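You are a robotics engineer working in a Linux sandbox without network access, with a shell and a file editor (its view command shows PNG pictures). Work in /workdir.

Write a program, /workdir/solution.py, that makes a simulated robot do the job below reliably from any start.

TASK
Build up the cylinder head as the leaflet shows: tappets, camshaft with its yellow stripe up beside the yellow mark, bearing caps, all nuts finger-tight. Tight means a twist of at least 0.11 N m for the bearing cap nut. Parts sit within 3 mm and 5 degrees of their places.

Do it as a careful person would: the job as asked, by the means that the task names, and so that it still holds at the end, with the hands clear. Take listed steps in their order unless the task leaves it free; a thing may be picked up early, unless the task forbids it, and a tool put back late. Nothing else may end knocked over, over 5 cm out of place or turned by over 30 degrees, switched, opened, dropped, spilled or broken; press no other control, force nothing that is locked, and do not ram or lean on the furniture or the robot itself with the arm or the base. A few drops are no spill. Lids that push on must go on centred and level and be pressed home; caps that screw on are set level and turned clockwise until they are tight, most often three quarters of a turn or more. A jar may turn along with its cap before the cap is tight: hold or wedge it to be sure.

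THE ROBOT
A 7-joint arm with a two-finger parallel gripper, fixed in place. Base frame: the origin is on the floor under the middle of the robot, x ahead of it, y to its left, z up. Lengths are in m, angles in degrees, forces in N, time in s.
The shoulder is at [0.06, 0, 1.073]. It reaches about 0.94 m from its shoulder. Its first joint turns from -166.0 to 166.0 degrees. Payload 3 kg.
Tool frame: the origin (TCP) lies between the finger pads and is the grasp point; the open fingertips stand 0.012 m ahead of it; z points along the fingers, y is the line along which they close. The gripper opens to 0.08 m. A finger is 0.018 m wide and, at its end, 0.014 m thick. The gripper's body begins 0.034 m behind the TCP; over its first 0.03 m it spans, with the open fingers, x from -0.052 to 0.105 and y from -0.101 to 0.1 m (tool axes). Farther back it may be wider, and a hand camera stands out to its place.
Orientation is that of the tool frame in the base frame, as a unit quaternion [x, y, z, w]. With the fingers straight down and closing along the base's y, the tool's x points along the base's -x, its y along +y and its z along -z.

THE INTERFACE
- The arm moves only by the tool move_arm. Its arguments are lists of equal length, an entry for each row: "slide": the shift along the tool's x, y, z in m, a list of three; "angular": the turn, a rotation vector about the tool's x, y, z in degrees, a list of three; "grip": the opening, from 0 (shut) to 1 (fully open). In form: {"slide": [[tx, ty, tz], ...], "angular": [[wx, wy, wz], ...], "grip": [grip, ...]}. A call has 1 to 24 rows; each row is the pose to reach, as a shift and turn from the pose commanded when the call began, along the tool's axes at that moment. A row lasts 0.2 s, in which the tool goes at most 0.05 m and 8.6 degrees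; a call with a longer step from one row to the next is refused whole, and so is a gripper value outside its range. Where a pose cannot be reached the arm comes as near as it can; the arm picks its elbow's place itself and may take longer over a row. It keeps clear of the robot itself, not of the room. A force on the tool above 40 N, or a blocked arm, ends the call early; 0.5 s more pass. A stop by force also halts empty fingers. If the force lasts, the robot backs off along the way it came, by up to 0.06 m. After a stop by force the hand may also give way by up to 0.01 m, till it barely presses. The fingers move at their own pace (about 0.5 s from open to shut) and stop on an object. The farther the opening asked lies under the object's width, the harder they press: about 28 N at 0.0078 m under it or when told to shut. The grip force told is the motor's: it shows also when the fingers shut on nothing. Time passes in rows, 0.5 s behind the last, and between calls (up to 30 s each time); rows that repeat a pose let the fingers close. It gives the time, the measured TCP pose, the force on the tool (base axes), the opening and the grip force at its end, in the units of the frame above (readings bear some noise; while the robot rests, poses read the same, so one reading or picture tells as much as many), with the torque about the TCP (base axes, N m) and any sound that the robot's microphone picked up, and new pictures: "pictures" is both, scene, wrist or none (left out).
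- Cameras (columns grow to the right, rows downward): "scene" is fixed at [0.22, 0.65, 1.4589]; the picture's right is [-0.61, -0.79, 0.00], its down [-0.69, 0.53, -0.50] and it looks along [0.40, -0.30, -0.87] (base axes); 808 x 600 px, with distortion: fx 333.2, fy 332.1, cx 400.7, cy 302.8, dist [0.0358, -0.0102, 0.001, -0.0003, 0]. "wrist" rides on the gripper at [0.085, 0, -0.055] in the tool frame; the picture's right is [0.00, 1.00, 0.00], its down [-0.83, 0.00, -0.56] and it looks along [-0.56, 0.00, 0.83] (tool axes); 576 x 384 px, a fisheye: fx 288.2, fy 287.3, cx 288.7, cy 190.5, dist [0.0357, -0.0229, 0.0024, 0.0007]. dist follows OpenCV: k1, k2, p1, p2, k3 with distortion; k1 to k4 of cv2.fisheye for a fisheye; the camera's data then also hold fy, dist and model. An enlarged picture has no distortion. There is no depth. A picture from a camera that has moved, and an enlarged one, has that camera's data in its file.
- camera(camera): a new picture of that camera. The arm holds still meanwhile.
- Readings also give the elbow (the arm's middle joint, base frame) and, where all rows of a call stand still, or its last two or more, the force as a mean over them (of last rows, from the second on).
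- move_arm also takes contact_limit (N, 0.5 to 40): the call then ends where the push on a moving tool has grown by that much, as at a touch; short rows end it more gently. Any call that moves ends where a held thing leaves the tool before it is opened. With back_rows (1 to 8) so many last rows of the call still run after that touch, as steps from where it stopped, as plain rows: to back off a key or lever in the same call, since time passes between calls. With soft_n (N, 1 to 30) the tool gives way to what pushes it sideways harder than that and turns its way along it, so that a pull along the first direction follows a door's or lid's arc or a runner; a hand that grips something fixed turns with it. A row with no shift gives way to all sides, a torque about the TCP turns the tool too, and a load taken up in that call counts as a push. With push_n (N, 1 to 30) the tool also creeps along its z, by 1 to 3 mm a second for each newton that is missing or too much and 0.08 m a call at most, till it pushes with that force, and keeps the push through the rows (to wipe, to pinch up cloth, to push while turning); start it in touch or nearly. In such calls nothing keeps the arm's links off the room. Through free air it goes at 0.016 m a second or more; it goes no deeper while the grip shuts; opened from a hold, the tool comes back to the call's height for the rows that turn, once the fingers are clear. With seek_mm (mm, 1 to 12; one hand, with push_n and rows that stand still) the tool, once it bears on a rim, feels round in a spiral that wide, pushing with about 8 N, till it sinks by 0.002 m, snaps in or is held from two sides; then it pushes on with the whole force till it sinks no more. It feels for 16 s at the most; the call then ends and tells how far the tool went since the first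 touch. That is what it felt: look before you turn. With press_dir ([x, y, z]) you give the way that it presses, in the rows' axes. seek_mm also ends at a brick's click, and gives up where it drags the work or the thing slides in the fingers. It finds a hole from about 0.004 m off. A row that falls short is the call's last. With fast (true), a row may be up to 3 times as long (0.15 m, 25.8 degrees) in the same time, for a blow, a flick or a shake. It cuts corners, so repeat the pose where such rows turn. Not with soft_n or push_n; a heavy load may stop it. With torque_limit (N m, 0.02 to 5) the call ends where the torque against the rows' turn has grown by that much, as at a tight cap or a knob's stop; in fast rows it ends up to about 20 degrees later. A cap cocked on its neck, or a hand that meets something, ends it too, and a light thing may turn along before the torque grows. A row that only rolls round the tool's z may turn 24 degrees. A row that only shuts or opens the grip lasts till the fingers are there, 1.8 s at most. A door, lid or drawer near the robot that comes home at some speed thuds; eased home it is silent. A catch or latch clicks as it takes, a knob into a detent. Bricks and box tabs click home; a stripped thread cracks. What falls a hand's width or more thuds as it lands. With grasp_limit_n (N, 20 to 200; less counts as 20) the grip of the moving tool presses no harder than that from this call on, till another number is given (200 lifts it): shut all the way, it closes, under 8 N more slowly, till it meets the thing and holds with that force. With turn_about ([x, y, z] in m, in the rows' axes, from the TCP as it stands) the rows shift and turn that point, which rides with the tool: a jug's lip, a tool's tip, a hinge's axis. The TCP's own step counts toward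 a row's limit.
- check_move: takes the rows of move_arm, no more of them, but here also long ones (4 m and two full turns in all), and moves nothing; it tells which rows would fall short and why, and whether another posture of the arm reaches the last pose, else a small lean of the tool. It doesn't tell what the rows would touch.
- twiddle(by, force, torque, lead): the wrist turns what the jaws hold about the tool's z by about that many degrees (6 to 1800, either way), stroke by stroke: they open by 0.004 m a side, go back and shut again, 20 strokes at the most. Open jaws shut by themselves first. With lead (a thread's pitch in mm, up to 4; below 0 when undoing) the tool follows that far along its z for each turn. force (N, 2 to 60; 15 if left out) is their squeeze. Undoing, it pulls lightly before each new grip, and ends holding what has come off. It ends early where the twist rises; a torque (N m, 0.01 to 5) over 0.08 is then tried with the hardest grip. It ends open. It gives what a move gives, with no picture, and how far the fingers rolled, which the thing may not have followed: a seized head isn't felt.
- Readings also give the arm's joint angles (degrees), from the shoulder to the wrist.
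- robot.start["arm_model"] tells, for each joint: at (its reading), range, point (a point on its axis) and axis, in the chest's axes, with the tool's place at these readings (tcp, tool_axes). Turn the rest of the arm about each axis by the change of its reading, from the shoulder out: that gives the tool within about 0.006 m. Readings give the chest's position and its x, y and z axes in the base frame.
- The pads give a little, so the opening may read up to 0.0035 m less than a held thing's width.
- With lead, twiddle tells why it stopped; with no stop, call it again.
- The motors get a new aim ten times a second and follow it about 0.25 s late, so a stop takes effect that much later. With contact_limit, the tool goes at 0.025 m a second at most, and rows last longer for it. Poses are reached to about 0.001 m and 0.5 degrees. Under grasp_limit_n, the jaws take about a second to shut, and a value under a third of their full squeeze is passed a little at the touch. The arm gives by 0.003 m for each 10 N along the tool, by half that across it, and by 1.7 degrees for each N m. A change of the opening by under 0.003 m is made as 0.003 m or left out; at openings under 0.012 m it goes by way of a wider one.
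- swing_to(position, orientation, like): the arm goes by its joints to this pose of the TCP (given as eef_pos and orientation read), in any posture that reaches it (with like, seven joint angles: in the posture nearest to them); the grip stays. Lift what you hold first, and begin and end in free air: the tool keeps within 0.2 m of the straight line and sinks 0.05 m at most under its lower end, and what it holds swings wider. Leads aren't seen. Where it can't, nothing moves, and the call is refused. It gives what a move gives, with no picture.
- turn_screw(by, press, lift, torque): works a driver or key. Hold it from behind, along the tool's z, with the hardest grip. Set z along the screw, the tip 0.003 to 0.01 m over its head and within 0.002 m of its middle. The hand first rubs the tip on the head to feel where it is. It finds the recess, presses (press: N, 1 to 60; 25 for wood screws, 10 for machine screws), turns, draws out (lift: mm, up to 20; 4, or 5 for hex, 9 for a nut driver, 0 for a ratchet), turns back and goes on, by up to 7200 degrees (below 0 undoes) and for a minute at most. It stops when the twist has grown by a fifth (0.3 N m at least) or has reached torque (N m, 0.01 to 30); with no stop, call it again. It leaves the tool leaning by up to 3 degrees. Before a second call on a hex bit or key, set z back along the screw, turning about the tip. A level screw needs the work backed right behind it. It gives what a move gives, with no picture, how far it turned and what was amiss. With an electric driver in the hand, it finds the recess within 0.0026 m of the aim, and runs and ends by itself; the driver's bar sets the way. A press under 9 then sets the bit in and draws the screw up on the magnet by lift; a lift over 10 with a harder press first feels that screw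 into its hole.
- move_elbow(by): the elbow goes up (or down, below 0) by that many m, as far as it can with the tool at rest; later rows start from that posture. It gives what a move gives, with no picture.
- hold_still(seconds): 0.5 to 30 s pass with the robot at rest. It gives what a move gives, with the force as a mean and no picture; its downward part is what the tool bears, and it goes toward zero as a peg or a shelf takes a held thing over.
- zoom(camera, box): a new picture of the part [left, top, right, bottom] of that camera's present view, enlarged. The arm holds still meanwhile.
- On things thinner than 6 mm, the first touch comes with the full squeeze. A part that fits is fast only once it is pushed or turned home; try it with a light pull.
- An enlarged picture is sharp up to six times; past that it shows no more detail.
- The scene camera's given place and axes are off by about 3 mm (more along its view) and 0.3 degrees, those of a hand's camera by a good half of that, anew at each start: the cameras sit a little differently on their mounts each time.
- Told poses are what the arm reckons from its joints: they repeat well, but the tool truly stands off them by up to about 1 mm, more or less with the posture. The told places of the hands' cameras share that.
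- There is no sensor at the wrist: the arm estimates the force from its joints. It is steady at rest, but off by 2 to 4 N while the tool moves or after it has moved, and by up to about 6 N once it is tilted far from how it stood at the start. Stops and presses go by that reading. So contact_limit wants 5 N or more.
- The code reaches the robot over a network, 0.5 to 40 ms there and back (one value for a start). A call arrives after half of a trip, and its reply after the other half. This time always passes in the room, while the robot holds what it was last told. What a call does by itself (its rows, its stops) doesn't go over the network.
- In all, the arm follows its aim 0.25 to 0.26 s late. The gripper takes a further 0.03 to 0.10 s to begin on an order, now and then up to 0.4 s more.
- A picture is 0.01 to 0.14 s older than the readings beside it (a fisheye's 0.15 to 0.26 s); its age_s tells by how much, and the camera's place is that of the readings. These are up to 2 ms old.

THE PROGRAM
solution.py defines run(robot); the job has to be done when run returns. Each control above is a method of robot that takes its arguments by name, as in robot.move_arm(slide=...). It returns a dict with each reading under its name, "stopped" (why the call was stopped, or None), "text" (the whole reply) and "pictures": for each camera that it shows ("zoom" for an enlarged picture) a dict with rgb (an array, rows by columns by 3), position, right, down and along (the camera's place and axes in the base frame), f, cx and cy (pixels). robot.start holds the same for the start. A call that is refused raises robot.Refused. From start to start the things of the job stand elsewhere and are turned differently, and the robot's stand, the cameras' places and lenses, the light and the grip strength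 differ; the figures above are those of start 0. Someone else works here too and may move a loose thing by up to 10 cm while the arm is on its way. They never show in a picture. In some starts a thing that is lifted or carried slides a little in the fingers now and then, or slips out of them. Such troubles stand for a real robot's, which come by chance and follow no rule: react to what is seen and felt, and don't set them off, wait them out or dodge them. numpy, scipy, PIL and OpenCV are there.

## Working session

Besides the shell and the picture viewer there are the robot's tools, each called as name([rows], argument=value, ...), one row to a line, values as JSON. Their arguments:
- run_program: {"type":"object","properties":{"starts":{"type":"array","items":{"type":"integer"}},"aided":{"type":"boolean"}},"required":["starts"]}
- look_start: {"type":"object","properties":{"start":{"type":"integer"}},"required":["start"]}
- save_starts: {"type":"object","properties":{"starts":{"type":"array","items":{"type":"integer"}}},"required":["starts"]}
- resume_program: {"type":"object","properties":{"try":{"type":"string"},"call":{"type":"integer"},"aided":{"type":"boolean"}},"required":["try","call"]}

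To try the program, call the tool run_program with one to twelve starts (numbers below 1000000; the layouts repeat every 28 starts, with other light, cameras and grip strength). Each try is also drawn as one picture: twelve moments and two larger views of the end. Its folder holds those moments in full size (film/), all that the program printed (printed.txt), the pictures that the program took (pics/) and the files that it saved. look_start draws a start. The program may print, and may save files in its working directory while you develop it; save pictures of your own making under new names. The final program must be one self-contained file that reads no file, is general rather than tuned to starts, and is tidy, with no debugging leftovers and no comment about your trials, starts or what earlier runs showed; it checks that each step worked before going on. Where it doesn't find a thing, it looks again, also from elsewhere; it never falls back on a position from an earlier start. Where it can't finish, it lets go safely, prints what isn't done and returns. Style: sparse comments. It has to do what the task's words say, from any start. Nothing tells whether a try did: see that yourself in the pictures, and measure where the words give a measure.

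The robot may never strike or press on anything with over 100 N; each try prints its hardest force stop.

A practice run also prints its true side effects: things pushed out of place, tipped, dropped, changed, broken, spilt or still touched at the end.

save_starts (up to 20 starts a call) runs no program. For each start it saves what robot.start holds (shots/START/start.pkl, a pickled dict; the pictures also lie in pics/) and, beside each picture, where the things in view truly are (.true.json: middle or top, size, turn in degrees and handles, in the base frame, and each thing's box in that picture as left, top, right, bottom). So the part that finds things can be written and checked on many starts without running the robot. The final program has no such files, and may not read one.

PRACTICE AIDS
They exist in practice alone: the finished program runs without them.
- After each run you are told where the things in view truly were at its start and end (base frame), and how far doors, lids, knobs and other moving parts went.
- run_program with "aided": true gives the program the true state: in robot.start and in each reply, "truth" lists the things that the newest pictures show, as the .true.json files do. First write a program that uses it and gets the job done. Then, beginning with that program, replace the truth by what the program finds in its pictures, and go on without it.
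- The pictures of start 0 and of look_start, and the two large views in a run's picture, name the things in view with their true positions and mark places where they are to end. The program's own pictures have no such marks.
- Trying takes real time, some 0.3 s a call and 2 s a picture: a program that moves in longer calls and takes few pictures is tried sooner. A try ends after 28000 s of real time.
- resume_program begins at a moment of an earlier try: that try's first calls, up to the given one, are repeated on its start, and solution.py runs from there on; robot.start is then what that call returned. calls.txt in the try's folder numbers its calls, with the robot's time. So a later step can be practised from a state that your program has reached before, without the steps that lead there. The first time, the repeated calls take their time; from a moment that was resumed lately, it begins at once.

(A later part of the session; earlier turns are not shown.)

```bash
cd /workdir; cat src/f_job.py; cat src/z_dev.py; cat noscrew.py
```

```text
class Job:
    def __init__(self, robot):
        self.arm = Arm(robot)
        self.bench = Bench(self.arm)
        self.hold = None

    def seat(self, x, y, z):
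        """A place on the head, facing the way that suits the wrist."""
        head = self.bench.head
        places = [Frame(head.at(x, y, z), head.R).turned(a) for a in (0, 180)]
        return min(places, key=lambda f: abs(wrap(f.yaw - azimuth(f.p) - 70)))

    def choose(self, kind):
        """The handiest loose part of this kind and the way to take it."""
        best = (np.inf, None, None)
        for grasp in sorted(grasps(kind), key=lambda g: g.cost):
            for part in [p for p in self.bench.loose if p.kind is kind]:
                tool = grasp.tool(part.frame)
                cost = grasp.cost + abs(twist(tool) - 90) / 20 + 20 * apart(tool.p, SHOULDER)
                cost += sum(15 + 40 * (abs(wrap(yaw - tool.yaw, 180)) < 25) for yaw in part.tried)
                if cost < best[0]:
                    room = self.bench.room(tool, grasp.opening, part)
                    cost += 3 * max(0, 14 - room / MM)
                    if room > 0.002 and cost < best[0]:
                        best = (cost, part, grasp)
        return best[1:]

    def take(self, kind):
        """Picks up a part of this kind so that it can be fitted."""
        arm, bench = self.arm, self.bench
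        for _ in range(6):
            part, grasp = self.choose(kind)
            if part is None:
                self.look_for(kind)
                continue
            arm.opening = grasp.opening
            bench.travel(grasp.tool(part.frame).raised(HOVER))
            frame, share = match_part(kind, part.frame, arm.look(part.frame.p, kind.size + 0.012), 0.009)
            if share < 0.5:
                bench.loose.remove(part)
                bench.inspect(part.frame.p)
                continue
            part.frame = frame
            self.close_on(part, grasp)
            if grasp.final:
                return
            self.set_down()
        raise Mishap(f'no {kind.name} could be taken')

    def close_on(self, part, grasp):
        arm, tool = self.arm, grasp.tool(part.frame)
        part.tried.append(tool.yaw)
        arm.go(tool.raised(part.kind.half[2] + 0.012))
        if arm.touch(tool) > 0.005:
            raise Mishap(f'the fingers met something above a {part.kind.name}')
        arm.grip(0)
        if not -2.5 * MM < arm.width - grasp.width < (3.5 if part.kind is NUT else 1.5) * MM:
            arm.grip(grasp.opening)
            raise Mishap(f'the fingers missed a {part.kind.name}')
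        turn = 90 if grasp.width == CAP.least else 30 * (part.kind is NUT and arm.width > 13.5 * MM)
        self.lift(part, Frame(part.frame.p, rot('z', part.frame.yaw + grasp.angle + turn)))

    def lift(self, part, frame):
        """Takes over a part that the fingers have closed on."""
        self.hold = self.arm.pose.inv @ frame
        self.hold.p[1] = 0
        self.bench.loose.remove(part)
        self.arm.held = part
        self.arm.go(self.arm.aim.raised(0.03), 0.015)

    def check_hold(self):
        """Sees how the part sits in the fingers by now."""
        arm, kind = self.arm, self.arm.held.kind
        expected = arm.pose @ self.hold
        view = arm.look(expected.p, kind.size + 0.008)
        fits = [fit(kind.shape, expected.raised(-dz * MM), [view], (1, 1, 3, 0, 2, 0), (2, 1.2, 0.7, 0.5), arm.pose.R)
                for dz in (0, 3, 6)]
        frame, share = max(fits, key=lambda f: f[1])
        if np.linalg.norm(frame.R - expected.R) < 0.06:
            frame, share = fit(kind.shape, Frame(frame.p, expected.R), [view], (1, 1, 1, 0, 0, 0), (0.7, 0.5), arm.pose.R)
        if share > 0.4:
            self.hold = arm.pose.inv @ frame
            self.hold.p[1] = 0

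    def tool_for(self, place):
        return place @ self.hold.inv

    def set_down(self):
        """Stands the held part on a free spot of the bench."""
        arm, bench, part = self.arm, self.bench, self.arm.held
        now = arm.pose @ self.hold
        opening = min(0.08, arm.width + 0.012)
        for spot in bench.free_spots(now.p)[:40]:
            place = Frame(spot + UP * part.kind.half[2], rot('z', now.yaw + azimuth(spot) - azimuth(now.p)))
            if bench.room(self.tool_for(place).raised(TRAY), opening) > 0.01:
                break
        else:
            raise Unfinished(f'no free spot to put down a {part.kind.name}')
        bench.travel(self.tool_for(place).raised(0.025))
        self.check_hold()
        arm.go(self.tool_for(place).raised(0.008))
        arm.touch(self.tool_for(place).raised(-0.003), 5)
        arm.release(opening)
        bench.loose.append(Part(part.kind, place))
        arm.go(arm.aim.raised(HOVER))

    def look_for(self, kind):
        bench = self.bench
        bench.loose = [p for p in bench.loose if p.kind is not kind]
        self.arm.opening = 0.08
        bench.views = bench.sweep([azimuth(bench.head.p) + a for a in range(-68, 69, 27)])
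        bench.search(kind)

    def lower(self, seat, entry, inside, end):
        """Brings the held part down over its seat; the heights are counted from the seat."""
        arm = self.arm
        self.bench.travel(self.tool_for(seat).raised(entry + 0.014))
        self.check_hold()
        arm.go(self.tool_for(seat).raised(entry + 0.004))
        if end + arm.touch(self.tool_for(seat).raised(end), 6 if arm.held.kind is NUT else 10) > inside:
            arm.seek()
        if (arm.pose @ self.hold).p[2] - seat.p[2] > inside:
            raise Mishap(f'a {arm.held.kind.name} did not enter its place')

    def sight(self, kind, seat, heights):
        """Where a part is that was left at its seat, or None."""
        arm, bench = self.arm, self.bench
        view = arm.look(seat.p + UP * np.mean(heights) * MM, kind.size + 0.012)
        screens = [(HEAD, bench.head)] + [(CAMSHAFT, p.frame) for p in bench.fitted if p.kind is SHAFT]
        yaws = range(0, 60, 10) if kind is NUT else [0]
        guesses = [seat.raised(h * MM).turned(a) for h in heights for a in yaws]
        sigma = (0.5, 0.5, 2, 1, 1, 10 if kind is NUT else 0.5)
        fits = [fit(kind.shape, f, [view], sigma, (1.5, 0.8, 0.5), screens=screens)
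                for _, f in scan(kind.shape, guesses, view, 0.0007, 0.0007, screens)[:3]]
        frame, share = max(fits, key=lambda f: f[1])
        return frame if share > 0.4 else None

    def confirm(self, kind, seat, entry):
        """Notes the part as fitted if it sits home, else as loose again."""
        frame = self.sight(kind, seat, np.arange(-2, entry / MM + 3, 1.0))
        if frame and frame.p[2] - seat.p[2] < 0.002:
            self.bench.fitted.append(Part(kind, frame))
            return
        if frame:
            self.bench.loose.append(Part(kind, frame))
        raise Mishap(f'a {kind.name} did not go home')

    def fit_tappet(self, kind, x):
        arm, seat = self.arm, self.seat(x, 0, -4.5)
        self.take(kind)
        self.lower(seat, 0.0175, 0.014, 0.0115)
        arm.release(kind.least + 0.012)
        arm.go(arm.aim.raised(HOVER - 0.005))
        self.confirm(kind, seat, 0.0175)

    def fit_cap(self, x):
        arm, seat = self.arm, self.seat(x, 0, 34.5)
        self.take(CAP)
        self.lower(seat, 0.03, 0.004, -0.0015)
        arm.release(0.08)
        arm.go(arm.aim.raised(HOVER))
        self.confirm(CAP, seat, 0.03)

    def shaft_move(self, part, seat):
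        """Tool poses to take the camshaft and to lay it in, rolled as near to stripe up as they allow."""
        def poses(frame, yaw):
            found = []
            for lean in np.arange(-34, 34.1, 1):
                R = rot('z', frame.yaw) @ rot('x', lean) @ down(yaw)
                tool = Frame(frame.at(-31, 0, 0) - 0.005 * R[:, 2], R)
                room = self.bench.room(tool, 0.042, part)
                if room > 0.001:
                    found.append((abs(lean) / 10 + abs(twist(tool) - 50) / 50 + max(0, 10 - room / MM), lean, tool))
            return found

        roll = np.degrees(np.arctan2(part.frame.R[2, 1], part.frame.R[2, 2]))
        moves = [(a[0] + b[0] + 2 * abs(roll + b[1] - a[1]), a[2], b[2])
                 for yaw in (0, 180) for ends in [poses(seat, yaw)] for a in poses(part.frame, yaw) for b in ends]
        if not moves:
            raise Unfinished('the camshaft lies where the hand cannot take it')
        return min(moves, key=lambda m: m[0])[1:]

    def fit_shaft(self):
        arm, bench = self.arm, self.bench
        seat = Frame(bench.head.at(0, 0, 24), bench.head.R)
        for _ in range(4):
            part = next((p for p in bench.loose if p.kind is SHAFT), None)
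            frame = part and bench.measure_shaft(part.frame)
            if not frame:
                arm.opening = 0.08
                bench.views = bench.sweep([azimuth(bench.head.p) + a for a in range(-54, 55, 27)])
                bench.find_shaft()
                continue
            part.frame = frame
            home = all(np.linalg.norm(frame.at(x, 0, 0) - seat.at(x, 0, 0)) < 0.0028 for x in (-100, 100))
            if home and frame.tilt < 2:
                bench.loose.remove(part)
                bench.fitted.append(part)
                return
            start, end = self.shaft_move(part, seat)
            arm.opening = 0.042
            bench.travel(start.raised(HOVER))
            view = arm.look(frame.at(-31, 0, 0), 0.07)
            seen, share = fit(CAMSHAFT, frame, [view], (2, 2, 0.5, 0, 0, 1), axes=rot('z', frame.yaw), screens=[(HEAD, bench.head)])
            if share < 0.45:
                continue
            start = seen @ frame.inv @ start
            arm.go(start.raised(0.025))
            if arm.touch(start) > 0.004:
                raise Mishap('the fingers met something above the camshaft')
            arm.grip(0)
            if not 0.027 < arm.width < 0.039:
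                arm.grip(0.05)
                raise Mishap('the fingers missed the camshaft')
            self.lift(part, seen)
            place = Frame(seat.p, (end @ self.hold).R)
            place.R = seat.R @ rot('x', np.degrees(np.arctan2(place.R[2, 1], place.R[2, 2])))
            if not home:
                bench.travel(self.tool_for(place).raised(0.045))
            self.check_shaft_hold()
            arm.go(self.tool_for(place).raised(0.018))
            arm.go(self.tool_for(place).raised(0.016))
            arm.touch(self.tool_for(place).raised(-0.004), 8)
            arm.release(0.042)
            part.frame = place
            bench.loose.append(part)
            arm.go(arm.aim.raised(HOVER), 0.02)
        raise Mishap('the camshaft does not lie home with its stripe up')

    def check_shaft_hold(self):
        arm = self.arm
        expected, view = arm.pose @ self.hold, arm.look()
        fits = [fit(CAMSHAFT, Frame(expected.p + arm.pose.R[:, 2] * dz * MM, expected.R), [view], (1.5, 0.5, 3, 0, 3, 0.5),
                    axes=arm.pose.R) for dz in (0, 3)]
        frame, share = max(fits, key=lambda f: f[1])
        if share > 0.4:
            self.hold = arm.pose.inv @ frame

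    def fit_nut(self, x, y):
        arm, seat = self.arm, self.seat(x, y, 49.5)
        self.take(NUT)
        self.lower(seat, 0.0105, 0.0088, 0.005)
        arm.release(0.023)
        arm.go(arm.aim.raised(0.035))
        frame = self.sight(NUT, seat, np.arange(0, 13, 1.0))
        if not frame:
            raise Mishap('a nut is not on its stud')
        self.screw(seat, frame)
        arm.go(arm.aim.raised(0.035))
        self.confirm(NUT, seat, 0.0105)

    def screw(self, seat, nut):
        """Runs a nut down stroke by stroke, till the shut fingers ride up on its corners."""
        arm, yaw, height = self.arm, nut.yaw, nut.p[2] - seat.p[2]
        facing = azimuth(seat.p)

        def tool(yaw, height):
            return Frame(seat.p + UP * (max(height, 0) + 0.0098), down(yaw))

        for stroke in range(16):
            yaw = facing + 160 + wrap(yaw - facing - 160, 60)
            if stroke == 0:
                arm.go(tool(yaw, height + 0.012))
                arm.touch(tool(yaw, height))
            else:
                arm.spin(tool(yaw, height))
            arm.grip(0)
            flats = arm.width
            for turn in [220] if height > 0.0022 else [30] * 7:
                yaw, height = yaw - turn, height - PITCH * turn / 360
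                arm.spin(tool(yaw, height))
                if arm.width > flats + 0.0005:
                    arm.grip(0.023)
                    return
                flats = min(flats, arm.width)
            arm.grip(0.023)
        raise Mishap('a nut does not get tight')

    def insist(self, name, step, *args):
        for _ in range(3):
            try:
                return step(*args)
            except Mishap as mishap:
                print(f'{name}: {mishap}')
                self.recover(mishap)
        raise Unfinished(f'{name} failed repeatedly')

    def recover(self, mishap):
        arm = self.arm
        try:
            where = arm.pose.p
            arm.follow(arm.leg(arm.aim, arm.aim.raised(HOVER)))
            if arm.held:
                self.set_down()
            else:
                arm.opening = 0.08
                self.bench.inspect(where)
        except Mishap as again:
            print(again)

    def run(self):
        self.bench.find_head()
        self.bench.survey()
        for kind in (LARGE, SMALL):
            for x in BORES[kind.name]:
                self.insist(kind.name, self.fit_tappet, kind, x)
        self.insist('camshaft', self.fit_shaft)
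        for x in SADDLES:
            self.insist('bearing cap', self.fit_cap, x)
        for x in SADDLES:
            for y in (-24, 24):
                self.insist('nut', self.fit_nut, x, y)
        self.arm.go(self.arm.aim.raised(0.08))


def run(robot):
    Job(robot).run()


import time, traceback, pickle
TRUTH = {}
NAMES = {'large tappet': 'large silver tappet', 'small tappet': 'small black tappet', 'bearing cap': 'bearing cap', 'nut': 'bearing cap nut', 'camshaft': 'camshaft'}
LOG = open('log.txt', 'w')
STATE = {'calls': 0, 't': 0.0, 'truth': [], 'job': None}
def log(*a):
    print(f"[{STATE['calls']} {STATE['t']:.0f}s]", *a, file=LOG, flush=True)
def r1(x, n=1):
    return np.round(np.asarray(x, float), n).tolist()
class Spy:
    def __init__(self, robot):
        self.r, self.start, self.Refused = robot, robot.start, robot.Refused
        if RESUME: STATE['calls'] = RESUME[1]
    def __getattr__(self, name):
        def call(**k):
            r = getattr(self.r, name)(**k)
            STATE['calls'] += 1; STATE['t'] = r.get('time_s', STATE['t'])
            if r.get('truth'): STATE['truth'] = r['truth']
            if name == 'move_arm':
                extra = [x for x in r['text'].split('\n') if x.split(':')[0] not in ('time_s', 'eef_pos', 'orientation', 'wrist_force', 'moment', 'width', 'gripper_force', 'joint angles', 'elbow', 'chest position', 'chest axes', 'mean force', "joints allow a turn about the tool's z of")]
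                opts = {a: b for a, b in k.items() if a not in ('slide', 'angular', 'grip', 'press_dir')}
                log('  mv', len(k['grip']), opts or '', r['eef_pos'], 'F', r['wrist_force'], 'Mz', r['moment'][2], 'w', r['width'], r['gripper_force'], 'j7', r['joint angles'][6], 'elb', round(r['elbow'][2], 2), ('STOP ' + r['stopped'][:90]) if r['stopped'] else '', str([x for x in extra if not x.startswith('stopped in')] or '')[:400])
            else:
                log('  ', name)
            return r
        return call
def versus(kind, frame):
    t = [x for x in STATE['truth'] if x['name'] == NAMES[kind.name]]
    if not t: return ''
    p = frame.at(-16, 0, 0) if kind is SHAFT else frame.p
    x = min(t, key=lambda x: np.linalg.norm(x['centre'] - p))
    return f"err {r1((p - x['centre']) / MM)} yaw {wrap(frame.yaw - x['yaw'] - (30 if kind is NUT else 0), kind.turn):.1f} true tilt {x['tilt']}"
_fit = fit
def fit(shape, start, views, sigma, *a, **k):
    f, s = _fit(shape, start, views, sigma, *a, **k)
    if len(a) > 1: k['axes'] = a[1]
    kind = next((x for x in (LARGE, SMALL, CAP, NUT, SHAFT) if x.shape is shape), None)
    d = start.inv @ f
    if np.ndim(s) or s > 0.45 or sigma[2]: log('fit', kind.name if kind else 'head', r1(f.p / MM), f'yaw {f.yaw:.2f} tilt {f.tilt:.1f}', 'moved', r1((f.p - start.p) @ k.get('axes', np.eye(3)) / MM), r1(Rotation.from_matrix(f.R @ start.R.T).as_rotvec(degrees=True) @ k.get('axes', np.eye(3))), 'share', r1(s, 2) if np.ndim(s) == 0 else (r1(s[:3] / MM, 2), r1(np.degrees(s[3:]), 2)), versus(kind, f) if kind else '')
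    STATE.setdefault('fits', []).append((STATE['calls'], kind.name if kind else 'head', f.p, f.R, start.p, start.R, s))
    return f, s
_print = print
def print(*a, **k):
    _print(*a, **k)
    if 'file' not in k: log('PRINT', *a)
_run = run
_init = Job.__init__
def _new(self, robot):
    STATE['job'] = self
    _init(self, robot)
Job.__init__ = _new
RESUME = None
_look = Arm.look
def _lk(self, *a):
    v = _look(self, *a)
    STATE.setdefault('looks', {})[STATE['calls']] = (v.told.p, (self.pose.p, self.pose.R), self.width)
    STATE.setdefault('truths', {})[STATE['calls']] = STATE['truth']
    return v
Arm.look = _lk
KINDS = {k.name: k for k in (LARGE, SMALL, CAP, NUT, SHAFT)}
def fr(f): return (f.p, f.R)
def snapshot(j):
    b, a = j.bench, j.arm
    return dict(step=STATE.get('step', 0), mount=a.mount, white=a.white, aim=fr(a.aim), opening=a.opening, head=fr(b.head), level=b.level, tint=b.tint, bare=b.bare,
                fixed=[(fr(x.frame), x.half, x.corner) for x in b.fixed], loose=[(p.kind.name, fr(p.frame)) for p in b.loose], fitted=[(p.kind.name, fr(p.frame)) for p in b.fitted])
def restore(j, d):
    b, a = j.bench, j.arm
    a.mount, a.white, a.aim, a.opening = d['mount'], d['white'], Frame(*d['aim']), d['opening']
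    b.head, b.level, b.tint, b.bare = Frame(*d['head']), d['level'], d['tint'], d['bare']
    for f, h, c in d['fixed']:
        x = Block(b.head, (0, 0, 0), (1, 1, 1)); x.frame, x.half, x.corner = Frame(*f), h, c; b.fixed.append(x)
    b.loose = [Part(KINDS[k], Frame(*f)) for k, f in d['loose']]; b.fitted = [Part(KINDS[k], Frame(*f)) for k, f in d['fitted']]
    STATE['skip'] = d['step']
_insist = Job.insist
def _ins(self, name, *a):
    step = STATE.get('step', 0)
    if step >= STATE.get('skip', 0):
        n = STATE['calls']
        log('STEP', step, name, a[1:] and [getattr(x, 'name', x) for x in a[1:]], 'call', n)
        pickle.dump(snapshot(self), open(f'ckpt_{n}.pkl', 'wb'))
        _insist(self, name, *a)
    STATE['step'] = step + 1
Job.insist = _ins
def run(robot):
    if RESUME:
        Bench.find_head = lambda self: None
        Bench.survey = lambda self: restore(STATE['job'], pickle.load(open(f'/workdir/runs/{RESUME[0]}/ckpt_{RESUME[1]}.pkl', 'rb')))
    t0 = time.time()
    try:
        _run(Spy(robot))
    except Exception:
        print(traceback.format_exc()[-900:])
    j = STATE['job']; b = j.bench
    pickle.dump({'fits': STATE.get('fits'), 'looks': STATE.get('looks'), 'truths': STATE.get('truths'), 'mount': j.arm.mount, 'white': j.arm.white, 'head': b.head and (b.head.p, b.head.R), 'tint': getattr(b, 'tint', None),
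                 'loose': [(p.kind.name, p.frame.p, p.frame.R) for p in b.loose], 'leaflet': (b.fixed[-1].frame.p, b.fixed[-1].frame.R) if b.fixed else None}, open('state.pkl', 'wb'))
    _print('real', round(time.time() - t0), 'cpu', round(time.process_time()), 'loose', len(b.loose), 'fitted', len(b.fitted))

Job.screw = lambda self, seat, nut: None
_confirm = Job.confirm
Job.confirm = lambda self, kind, seat, entry: self.bench.fitted.append(Part(NUT, seat.raised(0.007))) if kind is NUT else _confirm(self, kind, seat, entry)
```

```bash
cd /workdir; for s in 0 1 3 4 7; do echo == $s; grep -n "PRINT\|STOP" runs/024_start$s/log.txt | grep -v "contact_limit" | cut -c1-330; done; ls runs/024_start3
```

```text
== 0
68:[40 90s]   mv 3 {'push_n': 8.0, 'seek_mm': 3.0} [0.4268, 0.6097, 0.837] F [-0.1, 0.7, -0.5] Mz 0.1 w 0.0321 28.0 j7 -63.8 elb 1.23 STOP stopped in row 3: it sank and bears again, or is held from two sides; the commanded pose i ['the tool went since the first touch: [0.0, -0.0001, -0.0105]']
91:[54 111s]   mv 3 {'push_n': 8.0, 'seek_mm': 3.0} [0.4972, 0.5383, 0.8371] F [-0.7, 1.4, 0.3] Mz 0.1 w 0.0321 27.9 j7 -72.1 elb 1.24 STOP stopped in row 3: it sank and bears again, or is held from two sides; the commanded pose i ['the tool went since the first touch: [-0.0002, -0.0007, -0.0107]']
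177:[109 201s]   mv 3 {'push_n': 8.0, 'seek_mm': 3.0} [0.4681, 0.5677, 0.8372] F [-1.1, 0.7, 1.0] Mz 0.12 w 0.0271 27.7 j7 -69.8 elb 1.24 STOP stopped in row 3: it sank and bears again, or is held from two sides; the commanded pose i ['the tool went since the first touch: [0.0, -0.0005, -0.0108]']
352:[219 375s]   mv 3 {'push_n': 8.0, 'seek_mm': 3.0} [0.447, 0.5888, 0.8687] F [-0.6, 1.1, 0.7] Mz 0.19 w 0.0671 28.3 j7 -66.5 elb 1.25 STOP stopped in row 3: it sank and bears again, or is held from two sides; the commanded pose i ['the tool went since the first touch: [-0.001, -0.0004, -0.0273]']
539:[319 587s] PRINT bearing cap: no bearing cap could be taken
727:[418 798s] PRINT bearing cap: no bearing cap could be taken
913:[517 1008s] PRINT bearing cap: no bearing cap could be taken
924:[520 1012s] PRINT Traceback (most recent call last):
== 1
168:[97 177s] PRINT small tappet: a small tappet did not go home
198:[112 221s] PRINT small tappet: a small tappet did not enter its place
226:[130 262s] PRINT small tappet: a small tappet did not enter its place
238:[137 272s] PRINT Traceback (most recent call last):
== 3
74:[40 94s]   mv 19  [0.0886, 0.6717, 0.9283] F [-0.2, 0.3, 0.4] Mz 0.15 w 0.0 28.5 j7 -110.6 elb 1.3 STOP stopped in row 6: the held thing left the tool; the commanded pose is now the measured one ['heard: thud']
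75:[40 94s] PRINT large tappet: a large tappet slipped out of the fingers
102:[54 122s]   mv 3 {'push_n': 8.0, 'seek_mm': 3.0} [0.2148, 0.6087, 0.8359] F [1.6, 1.1, 0.9] Mz 0.14 w 0.0317 38.2 j7 -54.9 elb 1.3 STOP stopped in row 3: it sank and bears again, or is held from two sides; the commanded pose i ['the tool went since the first touch: [-0.0004, -0.0006, -0.0137]']
522:[288 497s]   mv 3  [0.4575, 0.2671, 0.7578] F [0.5, -0.4, 0.2] Mz -0.19 w 0.0155 0.1 j7 -152.8 elb 1.32 STOP stopped in row 1: the force on the tool passed its limit at 72 N (the readings are from af ['stops so far: 1, the hardest at 72 N']
== 4
246:[149 291s]   mv 5  [0.2906, 0.3282, 0.8039] F [-0.2, 0.0, -1.1] Mz 0.18 w 0.0 15.1 j7 -64.0 elb 1.37 STOP stopped in row 5: the held thing left the tool; the commanded pose is now the measured one 
247:[149 291s] PRINT camshaft: a camshaft slipped out of the fingers
347:[212 393s] PRINT camshaft: the camshaft does not lie home with its stripe up
== 7
135:[81 154s] PRINT large tappet: a large tappet did not go home
368:[204 425s] PRINT large tappet: no large tappet could be taken
598:[329 703s] PRINT large tappet: no large tappet could be taken
611:[332 707s] PRINT Traceback (most recent call last):
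calls.txt
ckpt_108.pkl
ckpt_133.pkl
ckpt_158.pkl
ckpt_196.pkl
ckpt_229.pkl
ckpt_242.pkl
ckpt_255.pkl
ckpt_269.pkl
ckpt_283.pkl
ckpt_297.pkl
ckpt_311.pkl
ckpt_32.pkl
ckpt_325.pkl
ckpt_57.pkl
ckpt_70.pkl
ckpt_95.pkl
film
film.png
log.txt
pics
printed.txt
solution.py
state.pkl
```

```bash
cd /workdir; sed -n 510,545p runs/024_start3/log.txt | cut -c1-330; cat runs/024_start3/printed.txt
```

```text
[281 488s]   mv 3  [0.3226, 0.5349, 0.9252] F [0.6, -0.7, 0.6] Mz 0.0 w 0.0234 0.1 j7 -71.9 elb 1.35  
[282 488s]    zoom
[282 488s] fit nut [323.2, 533.7, 880.8] yaw 134.42 tilt 0.3 moved [-0.2, -0.1, -0.3] [-0.2, 0.3, -0.3] share 0.76 err [1.2, -1.3, -0.2] yaw 0.4 true tilt 0
[282 488s] fit nut [322.6, 534.3, 879.9] yaw 134.34 tilt 0.4 moved [0.6, -0.2, 0.7] [0.1, 0.3, -0.4] share 0.76 err [0.6, -0.7, -1.1] yaw 0.3 true tilt 0
[282 488s] fit nut [322.7, 534.1, 880.2] yaw 134.32 tilt 0.3 moved [0.1, -0.4, 0.0] [0.0, 0.3, -0.4] share 0.77 err [0.7, -0.9, -0.8] yaw 0.3 true tilt 0
[283 489s]   mv 3  [0.3224, 0.5346, 0.9603] F [1.3, -0.8, 0.6] Mz 0.03 w 0.0234 0.0 j7 -71.5 elb 1.36  
[283 489s] STEP 12 nut [-100, -24] call 283
[284 493s]   mv 16  [0.4585, 0.268, 0.8033] F [1.2, -0.8, 0.1] Mz 0.01 w 0.0295 0.2 j7 -150.9 elb 1.34  
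[285 493s]    zoom
[285 493s] fit nut [458.1, 267.4, 747.6] yaw -2.89 tilt 0.0 moved [-0.3, -0.5, 0.0] [0.0, 0.0, 8.9] share 0.88 err [0.1, -0.6, -1.4] yaw -0.9 true tilt 0
[286 494s]   mv 3  [0.4581, 0.2675, 0.7756] F [0.9, -1.2, 0.0] Mz -0.18 w 0.0295 0.0 j7 -151.1 elb 1.33  
[287 496s]   mv 6 {'contact_limit': 6.0} [0.4577, 0.2675, 0.7571] F [1.1, -0.2, 0.2] Mz -0.1 w 0.0295 0.1 j7 -153.2 elb 1.31  
[288 497s]   mv 3  [0.4575, 0.2671, 0.7578] F [0.5, -0.4, 0.2] Mz -0.19 w 0.0155 0.1 j7 -152.8 elb 1.32 STOP stopped in row 1: the force on the tool passed its limit at 72 N (the readings are from af ['stops so far: 1, the hardest at 72 N']
[289 498s]   mv 5  [0.4578, 0.2669, 0.787] F [0.7, -1.0, -0.7] Mz -0.18 w 0.0122 37.9 j7 -151.1 elb 1.33  ['stops so far: 1, the hardest at 72 N']
[290 503s]   mv 18  [0.2186, 0.572, 0.9074] F [1.8, -1.0, 1.4] Mz -0.18 w 0.0122 37.8 j7 -31.4 elb 1.34  ['stops so far: 1, the hardest at 72 N']
[291 503s]    zoom
[291 503s] fit nut [219.2, 569.5, 897.1] yaw 134.63 tilt 0.8 moved [2.1, -0.0, 0.1] [0.0, -0.5, 0.0] share 0.51 err [0.2, 0.5, -1.9] yaw 29.6 true tilt 0
[291 503s] fit nut [219.2, 569.5, 897.1] yaw 134.63 tilt 0.8 moved [2.0, -0.0, -2.8] [0.0, -0.5, -0.0] share 0.5 err [0.2, 0.5, -1.9] yaw 29.6 true tilt 0
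[291 503s] fit nut [219.3, 572.0, 893.4] yaw 134.63 tilt 1.3 moved [-0.3, -0.7, -2.2] [0.0, -1.1, 0.0] share 0.28 err [0.3, 3.0, -5.6] yaw 29.6 true tilt 0
[291 503s] fit nut [219.4, 568.8, 897.6] yaw 134.63 tilt 0.3 moved [0.6, 0.0, -0.5] [0.0, 0.0, 0.0] share 0.53 err [0.4, -0.2, -1.4] yaw 29.6 true tilt 0
[292 504s]   mv 3  [0.2175, 0.5747, 0.8969] F [1.5, -1.6, -0.4] Mz -0.01 w 0.0122 38.2 j7 -30.8 elb 1.34  ['stops so far: 1, the hardest at 72 N']
[293 505s]   mv 4 {'contact_limit': 6} [0.2169, 0.5748, 0.8897] F [1.7, -1.1, 0.9] Mz 0.02 w 0.0122 38.3 j7 -30.7 elb 1.33 STOP stopped in row 4: the force on the tool changed by as much as was asked; the commanded pos ['stops so far: 1, the hardest at 72 N']
[294 506s]   mv 3  [0.2169, 0.5748, 0.8897] F [1.9, -0.7, 0.7] Mz 0.02 w 0.0234 0.1 j7 -30.7 elb 1.33  ['stops so far: 1, the hardest at 72 N']
[295 508s]   mv 3  [0.217, 0.5746, 0.9247] F [1.1, -0.5, 0.8] Mz -0.11 w 0.0234 0.0 j7 -30.4 elb 1.35  ['stops so far: 1, the hardest at 72 N']
[296 508s]    zoom
[296 508s] fit nut [217.7, 571.5, 879.1] yaw 164.51 tilt 0.5 moved [0.3, -1.0, 1.0] [0.4, 0.3, -0.2] share 0.84 err [-0.3, 0.5, -1.9] yaw -0.5 true tilt 0
[296 508s] fit nut [217.7, 571.5, 879.1] yaw 164.49 tilt 0.5 moved [0.3, -0.9, 1.9] [0.4, 0.3, -0.3] share 0.84 err [-0.3, 0.5, -1.9] yaw -0.5 true tilt 0
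[296 508s] fit nut [217.9, 570.8, 879.9] yaw 164.66 tilt 0.4 moved [0.4, -0.2, 0.8] [0.2, 0.3, -0.1] share 0.87 err [-0.1, -0.2, -1.1] yaw -0.3 true tilt 0
[297 509s]   mv 3  [0.2168, 0.5746, 0.9598] F [1.0, -0.7, 0.0] Mz 0.08 w 0.0234 0.0 j7 -30.2 elb 1.36  ['stops so far: 1, the hardest at 72 N']
[297 509s] STEP 13 nut [-100, 24] call 297
[298 513s]   mv 18  [0.5005, 0.2934, 0.8026] F [1.5, -0.7, 0.9] Mz 0.2 w 0.0295 0.0 j7 -83.5 elb 1.32  ['stops so far: 1, the hardest at 72 N']
[299 513s]    zoom
[299 513s] fit nut [500.8, 294.0, 747.6] yaw -11.62 tilt 0.0 moved [-0.2, 0.2, 0.0] [0.0, 0.0, -0.2] share 0.82 err [-0.2, -0.0, -1.4] yaw -0.6 true tilt 0
[300 514s]   mv 3  [0.5009, 0.2941, 0.7756] F [1.3, -0.5, 0.3] Mz -0.09 w 0.0295 0.2 j7 -85.9 elb 1.31  ['stops so far: 1, the hardest at 72 N']
[301 516s]   mv 6 {'contact_limit': 6.0} [0.5006, 0.2935, 0.7576] F [1.5, -0.8, 1.0] Mz -0.04 w 0.0295 0.1 j7 -85.8 elb 1.3  ['stops so far: 1, the hardest at 72 N']
[302 517s]   mv 3  [0.5007, 0.2936, 0.758] F [0.7, -0.3, 0.5] Mz -0.02 w 0.0122 38.4 j7 -85.8 elb 1.3  ['stops so far: 1, the hardest at 72 N']
large tappet: a large tappet slipped out of the fingers
real 521 cpu 47 loose 0 fitted 16
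```

```bash
cd /workdir; sed -n 355,420p runs/024_start0/log.txt | cut -c1-220; grep -h "fit head" runs/02[1-4]*/log.txt | grep "share (" | cut -c1-250
```

```text
[222 378s]    zoom
[222 378s] fit bearing cap [446.5, 589.5, 856.5] yaw 134.48 tilt 0.6 moved [-0.9, 0.4, -0.9] [-0.6, -0.2, -0.2] share 0.71 err [-0.5, 1.5, -2.5] yaw 0.5 true tilt 0
[222 378s] fit bearing cap [446.4, 589.6, 856.4] yaw 134.41 tilt 0.6 moved [-0.9, -0.2, -0.0] [-0.6, 0.0, -0.3] share 0.74 err [-0.6, 1.6, -2.6] yaw 0.4 true tilt 0
[222 378s] fit bearing cap [446.7, 589.4, 856.8] yaw 134.65 tilt 0.8 moved [-1.3, 0.3, -1.6] [-0.7, -0.3, -0.1] share 0.69 err [-0.3, 1.4, -2.2] yaw 0.6 true tilt 0
[222 378s] STEP 9 bearing cap [100] call 222
[223 383s]   mv 23  [-0.1791, 0.5491, 1.077] F [-0.6, -0.7, 0.0] Mz 0.17 w 0.0801 0.2 j7 -68.2 elb 1.37  
[224 383s]    camera
[225 386s]   mv 12  [0.0963, 0.6, 1.0761] F [-1.2, 0.9, 0.5] Mz 0.06 w 0.0801 0.1 j7 -70.0 elb 1.37  
[226 386s]    camera
[227 389s]   mv 12  [0.3641, 0.5172, 1.0758] F [-2.5, 1.3, 0.1] Mz 0.1 w 0.0801 0.0 j7 -72.2 elb 1.37  
[228 389s]    camera
[229 392s]   mv 12  [0.5656, 0.3227, 1.0764] F [-2.0, 1.1, -0.7] Mz 0.17 w 0.0801 0.1 j7 -73.0 elb 1.37  
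[230 392s]    camera
[231 395s]   mv 12  [0.6572, 0.058, 1.0762] F [-0.4, 1.9, 0.0] Mz 0.09 w 0.0801 0.0 j7 -74.6 elb 1.37  
[232 395s]    camera
[233 398s]   mv 12  [0.6193, -0.2192, 1.0758] F [-1.0, 1.8, 0.4] Mz 0.17 w 0.0801 0.1 j7 -77.0 elb 1.37  
[234 398s]    camera
[235 406s]   mv 24  [0.4908, 0.5417, 0.9957] F [-1.0, 0.7, 0.1] Mz 0.12 w 0.0801 0.0 j7 -9.3 elb 1.26  
[236 408s]   mv 7  [0.3687, 0.6368, 0.9819] F [-0.5, 1.5, -0.1] Mz 0.08 w 0.0801 0.0 j7 3.5 elb 1.24  
[237 408s]    zoom
[237 408s] fit large tappet [421.4, 657.2, 751.5] yaw 0.00 tilt 0.0 moved [0.5, -0.8, 0.0] [0.0, 0.0, 0.0] share 0.51 err [-5.6, 48.2, -68.5] yaw 4.0 true tilt 0
[237 408s] fit large tappet [465.0, 485.2, 751.5] yaw 0.00 tilt 0.0 moved [0.6, -0.3, 0.0] [0.0, 0.0, 0.0] share 0.57 err [-32.0, -52.8, -68.5] yaw 4.0 true tilt 0
[237 408s] fit large tappet [418.2, 531.6, 751.5] yaw 0.00 tilt 0.0 moved [0.3, 1.1, 0.0] [0.0, 0.0, 0.0] share 0.68 err [-8.8, -77.4, -68.5] yaw 4.0 true tilt 0
[237 408s] fit bearing cap [422.8, 669.2, 748.5] yaw -40.52 tilt 0.0 moved [0.4, 0.6, 0.0] [0.0, 0.0, -0.5] share 0.46 err [-24.2, 81.2, -110.5] yaw 5.5 true tilt 0
[237 408s] fit bearing cap [460.5, 479.9, 748.5] yaw 45.28 tilt 0.0 moved [0.6, 0.4, 0.0] [0.0, 0.0, -4.7] share 0.47 err [-57.5, -37.1, -110.5] yaw -89.7 true tilt 0
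[237 408s] fit bearing cap [413.8, 529.3, 748.5] yaw 41.03 tilt 0.0 moved [0.4, 0.3, 0.0] [0.0, 0.0, 1.0] share 0.52 err [-33.2, -58.7, -110.5] yaw 87.0 true tilt 0
[237 408s] fit nut [421.9, 671.3, 744.0] yaw -12.01 tilt 0.0 moved [-0.5, -0.2, 0.0] [0.0, 0.0, -2.0] share 0.59 err [-282.1, 382.3, -5.0] yaw -9.0 true tilt 0
[237 408s] fit nut [367.6, 600.6, 744.0] yaw -9.59 tilt 0.0 moved [1.2, 0.6, 0.0] [0.0, 0.0, 0.4] share 0.5 err [-336.4, 311.6, -5.0] yaw -6.6 true tilt 0
[238 414s]   mv 19  [0.7623, 0.2734, 0.9689] F [-0.6, 0.2, 0.1] Mz 0.25 w 0.0801 0.1 j7 -1.2 elb 1.24  
[239 414s]    zoom
[239 414s] fit bearing cap [840.7, 298.8, 752.5] yaw -32.54 tilt 0.0 moved [1.3, 1.3, 0.0] [0.0, 0.0, -2.5] share 0.77 err [2.7, 0.8, -1.5] yaw -0.5 true tilt 0
[239 414s] fit nut [796.5, 231.5, 748.0] yaw -28.17 tilt 0.0 moved [0.1, -0.0, 0.0] [0.0, 0.0, 1.8] share 0.69 err [1.5, 0.5, -1.0] yaw 0.8 true tilt 0
[239 414s] fit nut [769.1, 189.5, 748.0] yaw -21.18 tilt 0.0 moved [-0.3, 0.5, 0.0] [0.0, 0.0, -1.2] share 0.72 err [1.1, 0.5, -1.0] yaw -1.2 true tilt 0
[239 414s] fit nut [751.2, 260.8, 748.0] yaw 11.10 tilt 0.0 moved [-0.2, -0.2, 0.0] [0.0, 0.0, 1.1] share 0.69 err [2.2, 0.8, -1.0] yaw -2.9 true tilt 0
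[239 414s] fit nut [705.6, 290.6, 748.0] yaw -9.32 tilt 0.0 moved [0.2, 0.1, 0.0] [0.0, 0.0, -9.3] share 0.68 err [1.6, 1.6, -1.0] yaw -6.3 true tilt 0
[239 414s] fit nut [723.7, 219.0, 748.0] yaw -34.47 tilt 0.0 moved [0.3, 0.5, 0.0] [0.0, 0.0, -4.5] share 0.63 err [1.7, 1.0, -1.0] yaw 2.5 true tilt 0
[239 414s] fit nut [679.8, 251.3, 748.0] yaw -12.37 tilt 0.0 moved [-1.1, 1.8, 0.0] [0.0, 0.0, -12.4] share 0.65 err [2.8, 4.3, -1.0] yaw -18.4 true tilt 0
[240 420s]   mv 19  [0.6162, -0.2189, 1.0769] F [-1.2, 1.4, -1.1] Mz 0.22 w 0.0801 0.1 j7 -75.7 elb 1.37  
[241 420s]    camera
[242 423s]   mv 12  [0.6569, 0.058, 1.0762] F [-1.3, 0.6, 0.2] Mz 0.16 w 0.0801 0.1 j7 -74.3 elb 1.37  
[243 423s]    camera
[244 426s]   mv 12  [0.5663, 0.3228, 1.0772] F [-0.9, 0.7, -0.8] Mz 0.07 w 0.0801 0.1 j7 -73.0 elb 1.37  
[245 426s]    camera
[246 429s]   mv 12  [0.3639, 0.5169, 1.0759] F [-1.0, 1.5, -1.2] Mz 0.02 w 0.0801 0.0 j7 -71.3 elb 1.37  
[247 429s]    camera
[248 432s]   mv 12  [0.0961, 0.5989, 1.077] F [-1.3, 0.9, 0.7] Mz 0.16 w 0.0801 0.0 j7 -70.0 elb 1.37  
[249 432s]    camera
[250 435s]   mv 12  [-0.18, 0.55, 1.0765] F [-1.1, 0.9, -0.1] Mz 0.14 w 0.0801 0.1 j7 -67.3 elb 1.36  
[251 435s]    camera
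[252 442s]   mv 22  [0.3667, 0.6393, 0.9831] F [-1.7, 1.0, 1.0] Mz 0.18 w 0.0801 0.0 j7 5.3 elb 1.23  
[253 442s]    zoom
[253 442s] fit large tappet [422.1, 656.7, 751.5] yaw 0.00 tilt 0.0 moved [-0.3, -0.3, 0.0] [0.0, 0.0, 0.0] share 0.48 err [-4.9, 47.7, -68.5] yaw 4.0 true tilt 0
[253 442s] fit large tappet [528.6, 645.1, 751.5] yaw 0.00 tilt 0.0 moved [-0.3, 0.0, 0.0] [0.0, 0.0, 0.0] share 0.63 err [101.6, 36.1, -68.5] yaw 4.0 true tilt 0
[253 442s] fit bearing cap [461.0, 479.9, 748.5] yaw 45.37 tilt 0.0 moved [-0.4, 1.4, 0.0] [0.0, 0.0, -4.6] share 0.47 err [-57.0, -37.1, -110.5] yaw -89.6 true tilt 0
[253 442s] fit bearing cap [417.5, 526.8, 748.5] yaw 40.09 tilt 0.0 moved [-0.4, 0.2, 0.0] [0.0, 0.0, 0.1] share 0.48 err [-29.5, -61.2, -110.5] yaw 86.1 true tilt 0
[253 442s] fit bearing cap [526.4, 659.7, 748.5] yaw 53.38 tilt 0.0 moved [-1.0, 1.2, 0.0] [0.0, 0.0, 3.4] share 0.51 err [79.4, 71.7, -110.5] yaw -80.6 true tilt 0
[253 442s] fit nut [422.7, 669.8, 744.0] yaw -7.35 tilt 0.0 moved [0.3, -0.7, 0.0] [0.0, 0.0, -7.3] share 0.55 err [-281.3, 380.8, -5.0] yaw -4.3 true tilt 0
[253 442s] fit nut [390.2, 622.1, 744.0] yaw -14.45 tilt 0.0 moved [-0.7, -1.4, 0.0] [0.0, 0.0, -14.4] share 0.47 err [-313.8, 333.1, -5.0] yaw -11.4 true tilt 0
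[254 448s]   mv 19  [0.7624, 0.2751, 0.9689] F [-0.2, 1.5, -0.4] Mz 0.21 w 0.0801 0.0 j7 1.4 elb 1.23  
[255 448s]    zoom
[255 448s] fit bearing cap [840.0, 298.7, 752.5] yaw -32.55 tilt 0.0 moved [0.6, 1.2, 0.0] [0.0, 0.0, -2.5] share 0.81 err [2.0, 0.7, -1.5] yaw -0.5 true tilt 0
[255 448s] fit nut [795.8, 231.5, 748.0] yaw -29.73 tilt 0.0 moved [0.4, 0.0, 0.0] [0.0, 0.0, 0.3] share 0.68 err [0.8, 0.5, -1.0] yaw -0.7 true tilt 0
[255 448s] fit nut [768.5, 189.6, 748.0] yaw -21.63 tilt 0.0 moved [0.6, -0.4, 0.0] [0.0, 0.0, -1.6] share 0.75 err [0.5, 0.6, -1.0] yaw -1.6 true tilt 0
[255 448s] fit nut [750.5, 261.1, 748.0] yaw 16.20 tilt 0.0 moved [0.1, 0.1, 0.0] [0.0, 0.0, -3.8] share 0.71 err [1.5, 1.1, -1.0] yaw 2.2 true tilt 0
[255 448s] fit nut [723.1, 219.1, 748.0] yaw 20.98 tilt 0.0 moved [-0.3, -0.4, 0.0] [0.0, 0.0, 1.0] share 0.66 err [1.1, 1.1, -1.0] yaw -2.0 true tilt 0
[255 448s] fit nut [705.2, 290.6, 748.0] yaw -7.75 tilt 0.0 moved [-0.2, 0.1, 0.0] [0.0, 0.0, 2.2] share 0.71 err [1.2, 1.6, -1.0] yaw -4.8 true tilt 0
[23 39s] fit head [518.3, 518.1, 824.2] yaw -44.72 tilt 0.0 moved [-0.5, 1.9, 0.8] [0.0, 0.0, 0.3] share ([0.02, 0.38, -0.16], [-0.19, 0.29, -0.35]) 
[25 44s] fit head [481.6, 482.9, 823.8] yaw -44.91 tilt 0.0 moved [0.2, -2.7, 0.1] [0.0, 0.0, -0.0] share ([-1.41, -2.47, 0.12], [-0.12, -0.09, -0.01]) 
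[24 40s] fit head [731.7, 0.8, 823.6] yaw -89.96 tilt 0.0 moved [0.4, 0.2, 2.7] [0.0, 0.0, 0.1] share ([0.47, 1.6, -2.15], [0.08, -0.06, -0.14]) 
[23 39s] fit head [518.3, 518.3, 823.2] yaw -45.29 tilt 0.0 moved [-0.5, 1.9, -0.2] [0.0, 0.0, -0.2] share ([0.99, -0.52, 0.78], [-0.31, 0.07, 0.21]) 
[25 44s] fit head [481.6, 482.9, 824.5] yaw -44.86 tilt 0.0 moved [-0.2, -2.8, 0.6] [0.0, 0.0, 0.1] share ([-1.84, -1.45, -0.88], [0.11, 0.01, -0.06]) 
[24 40s] fit head [731.8, 0.8, 824.1] yaw -89.82 tilt 0.0 moved [0.6, 0.6, 3.4] [0.0, 0.0, 0.2] share ([-0.16, 1.77, -2.64], [0.06, 0.1, -0.23]) 
[25 44s] fit head [305.5, 517.5, 822.7] yaw -45.25 tilt 0.0 moved [-0.0, 0.9, 3.5] [0.0, 0.0, -0.5] share ([-0.03, -0.8, -2.88], [-0.33, 0.07, 0.44]) 
[23 40s] fit head [446.9, 446.6, 824.1] yaw -44.85 tilt 0.0 moved [-3.2, 1.2, 0.4] [0.0, 0.0, 0.2] share ([2.6, -0.27, -0.35], [0.15, 0.11, -0.2]) 
[24 42s] fit head [631.7, 99.5, 823.7] yaw -89.93 tilt 0.0 moved [-1.0, -1.6, -0.8] [0.0, 0.0, 0.1] share ([-0.98, -0.05, 0.9], [0.24, -0.08, -0.15]) 
[25 44s] fit head [587.2, 517.0, 826.7] yaw -44.58 tilt 0.0 moved [1.3, -1.5, 1.8] [0.0, 0.0, 0.3] share ([-2.6, 1.81, -1.6], [0.18, 0.12, -0.36]) 
[25 44s] fit head [340.2, 484.9, 823.9] yaw -45.29 tilt 0.0 moved [-1.1, -1.8, 3.0] [0.0, 0.0, -0.4] share ([-0.58, -0.52, -2.54], [0.27, 0.12, 0.41]) 
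```

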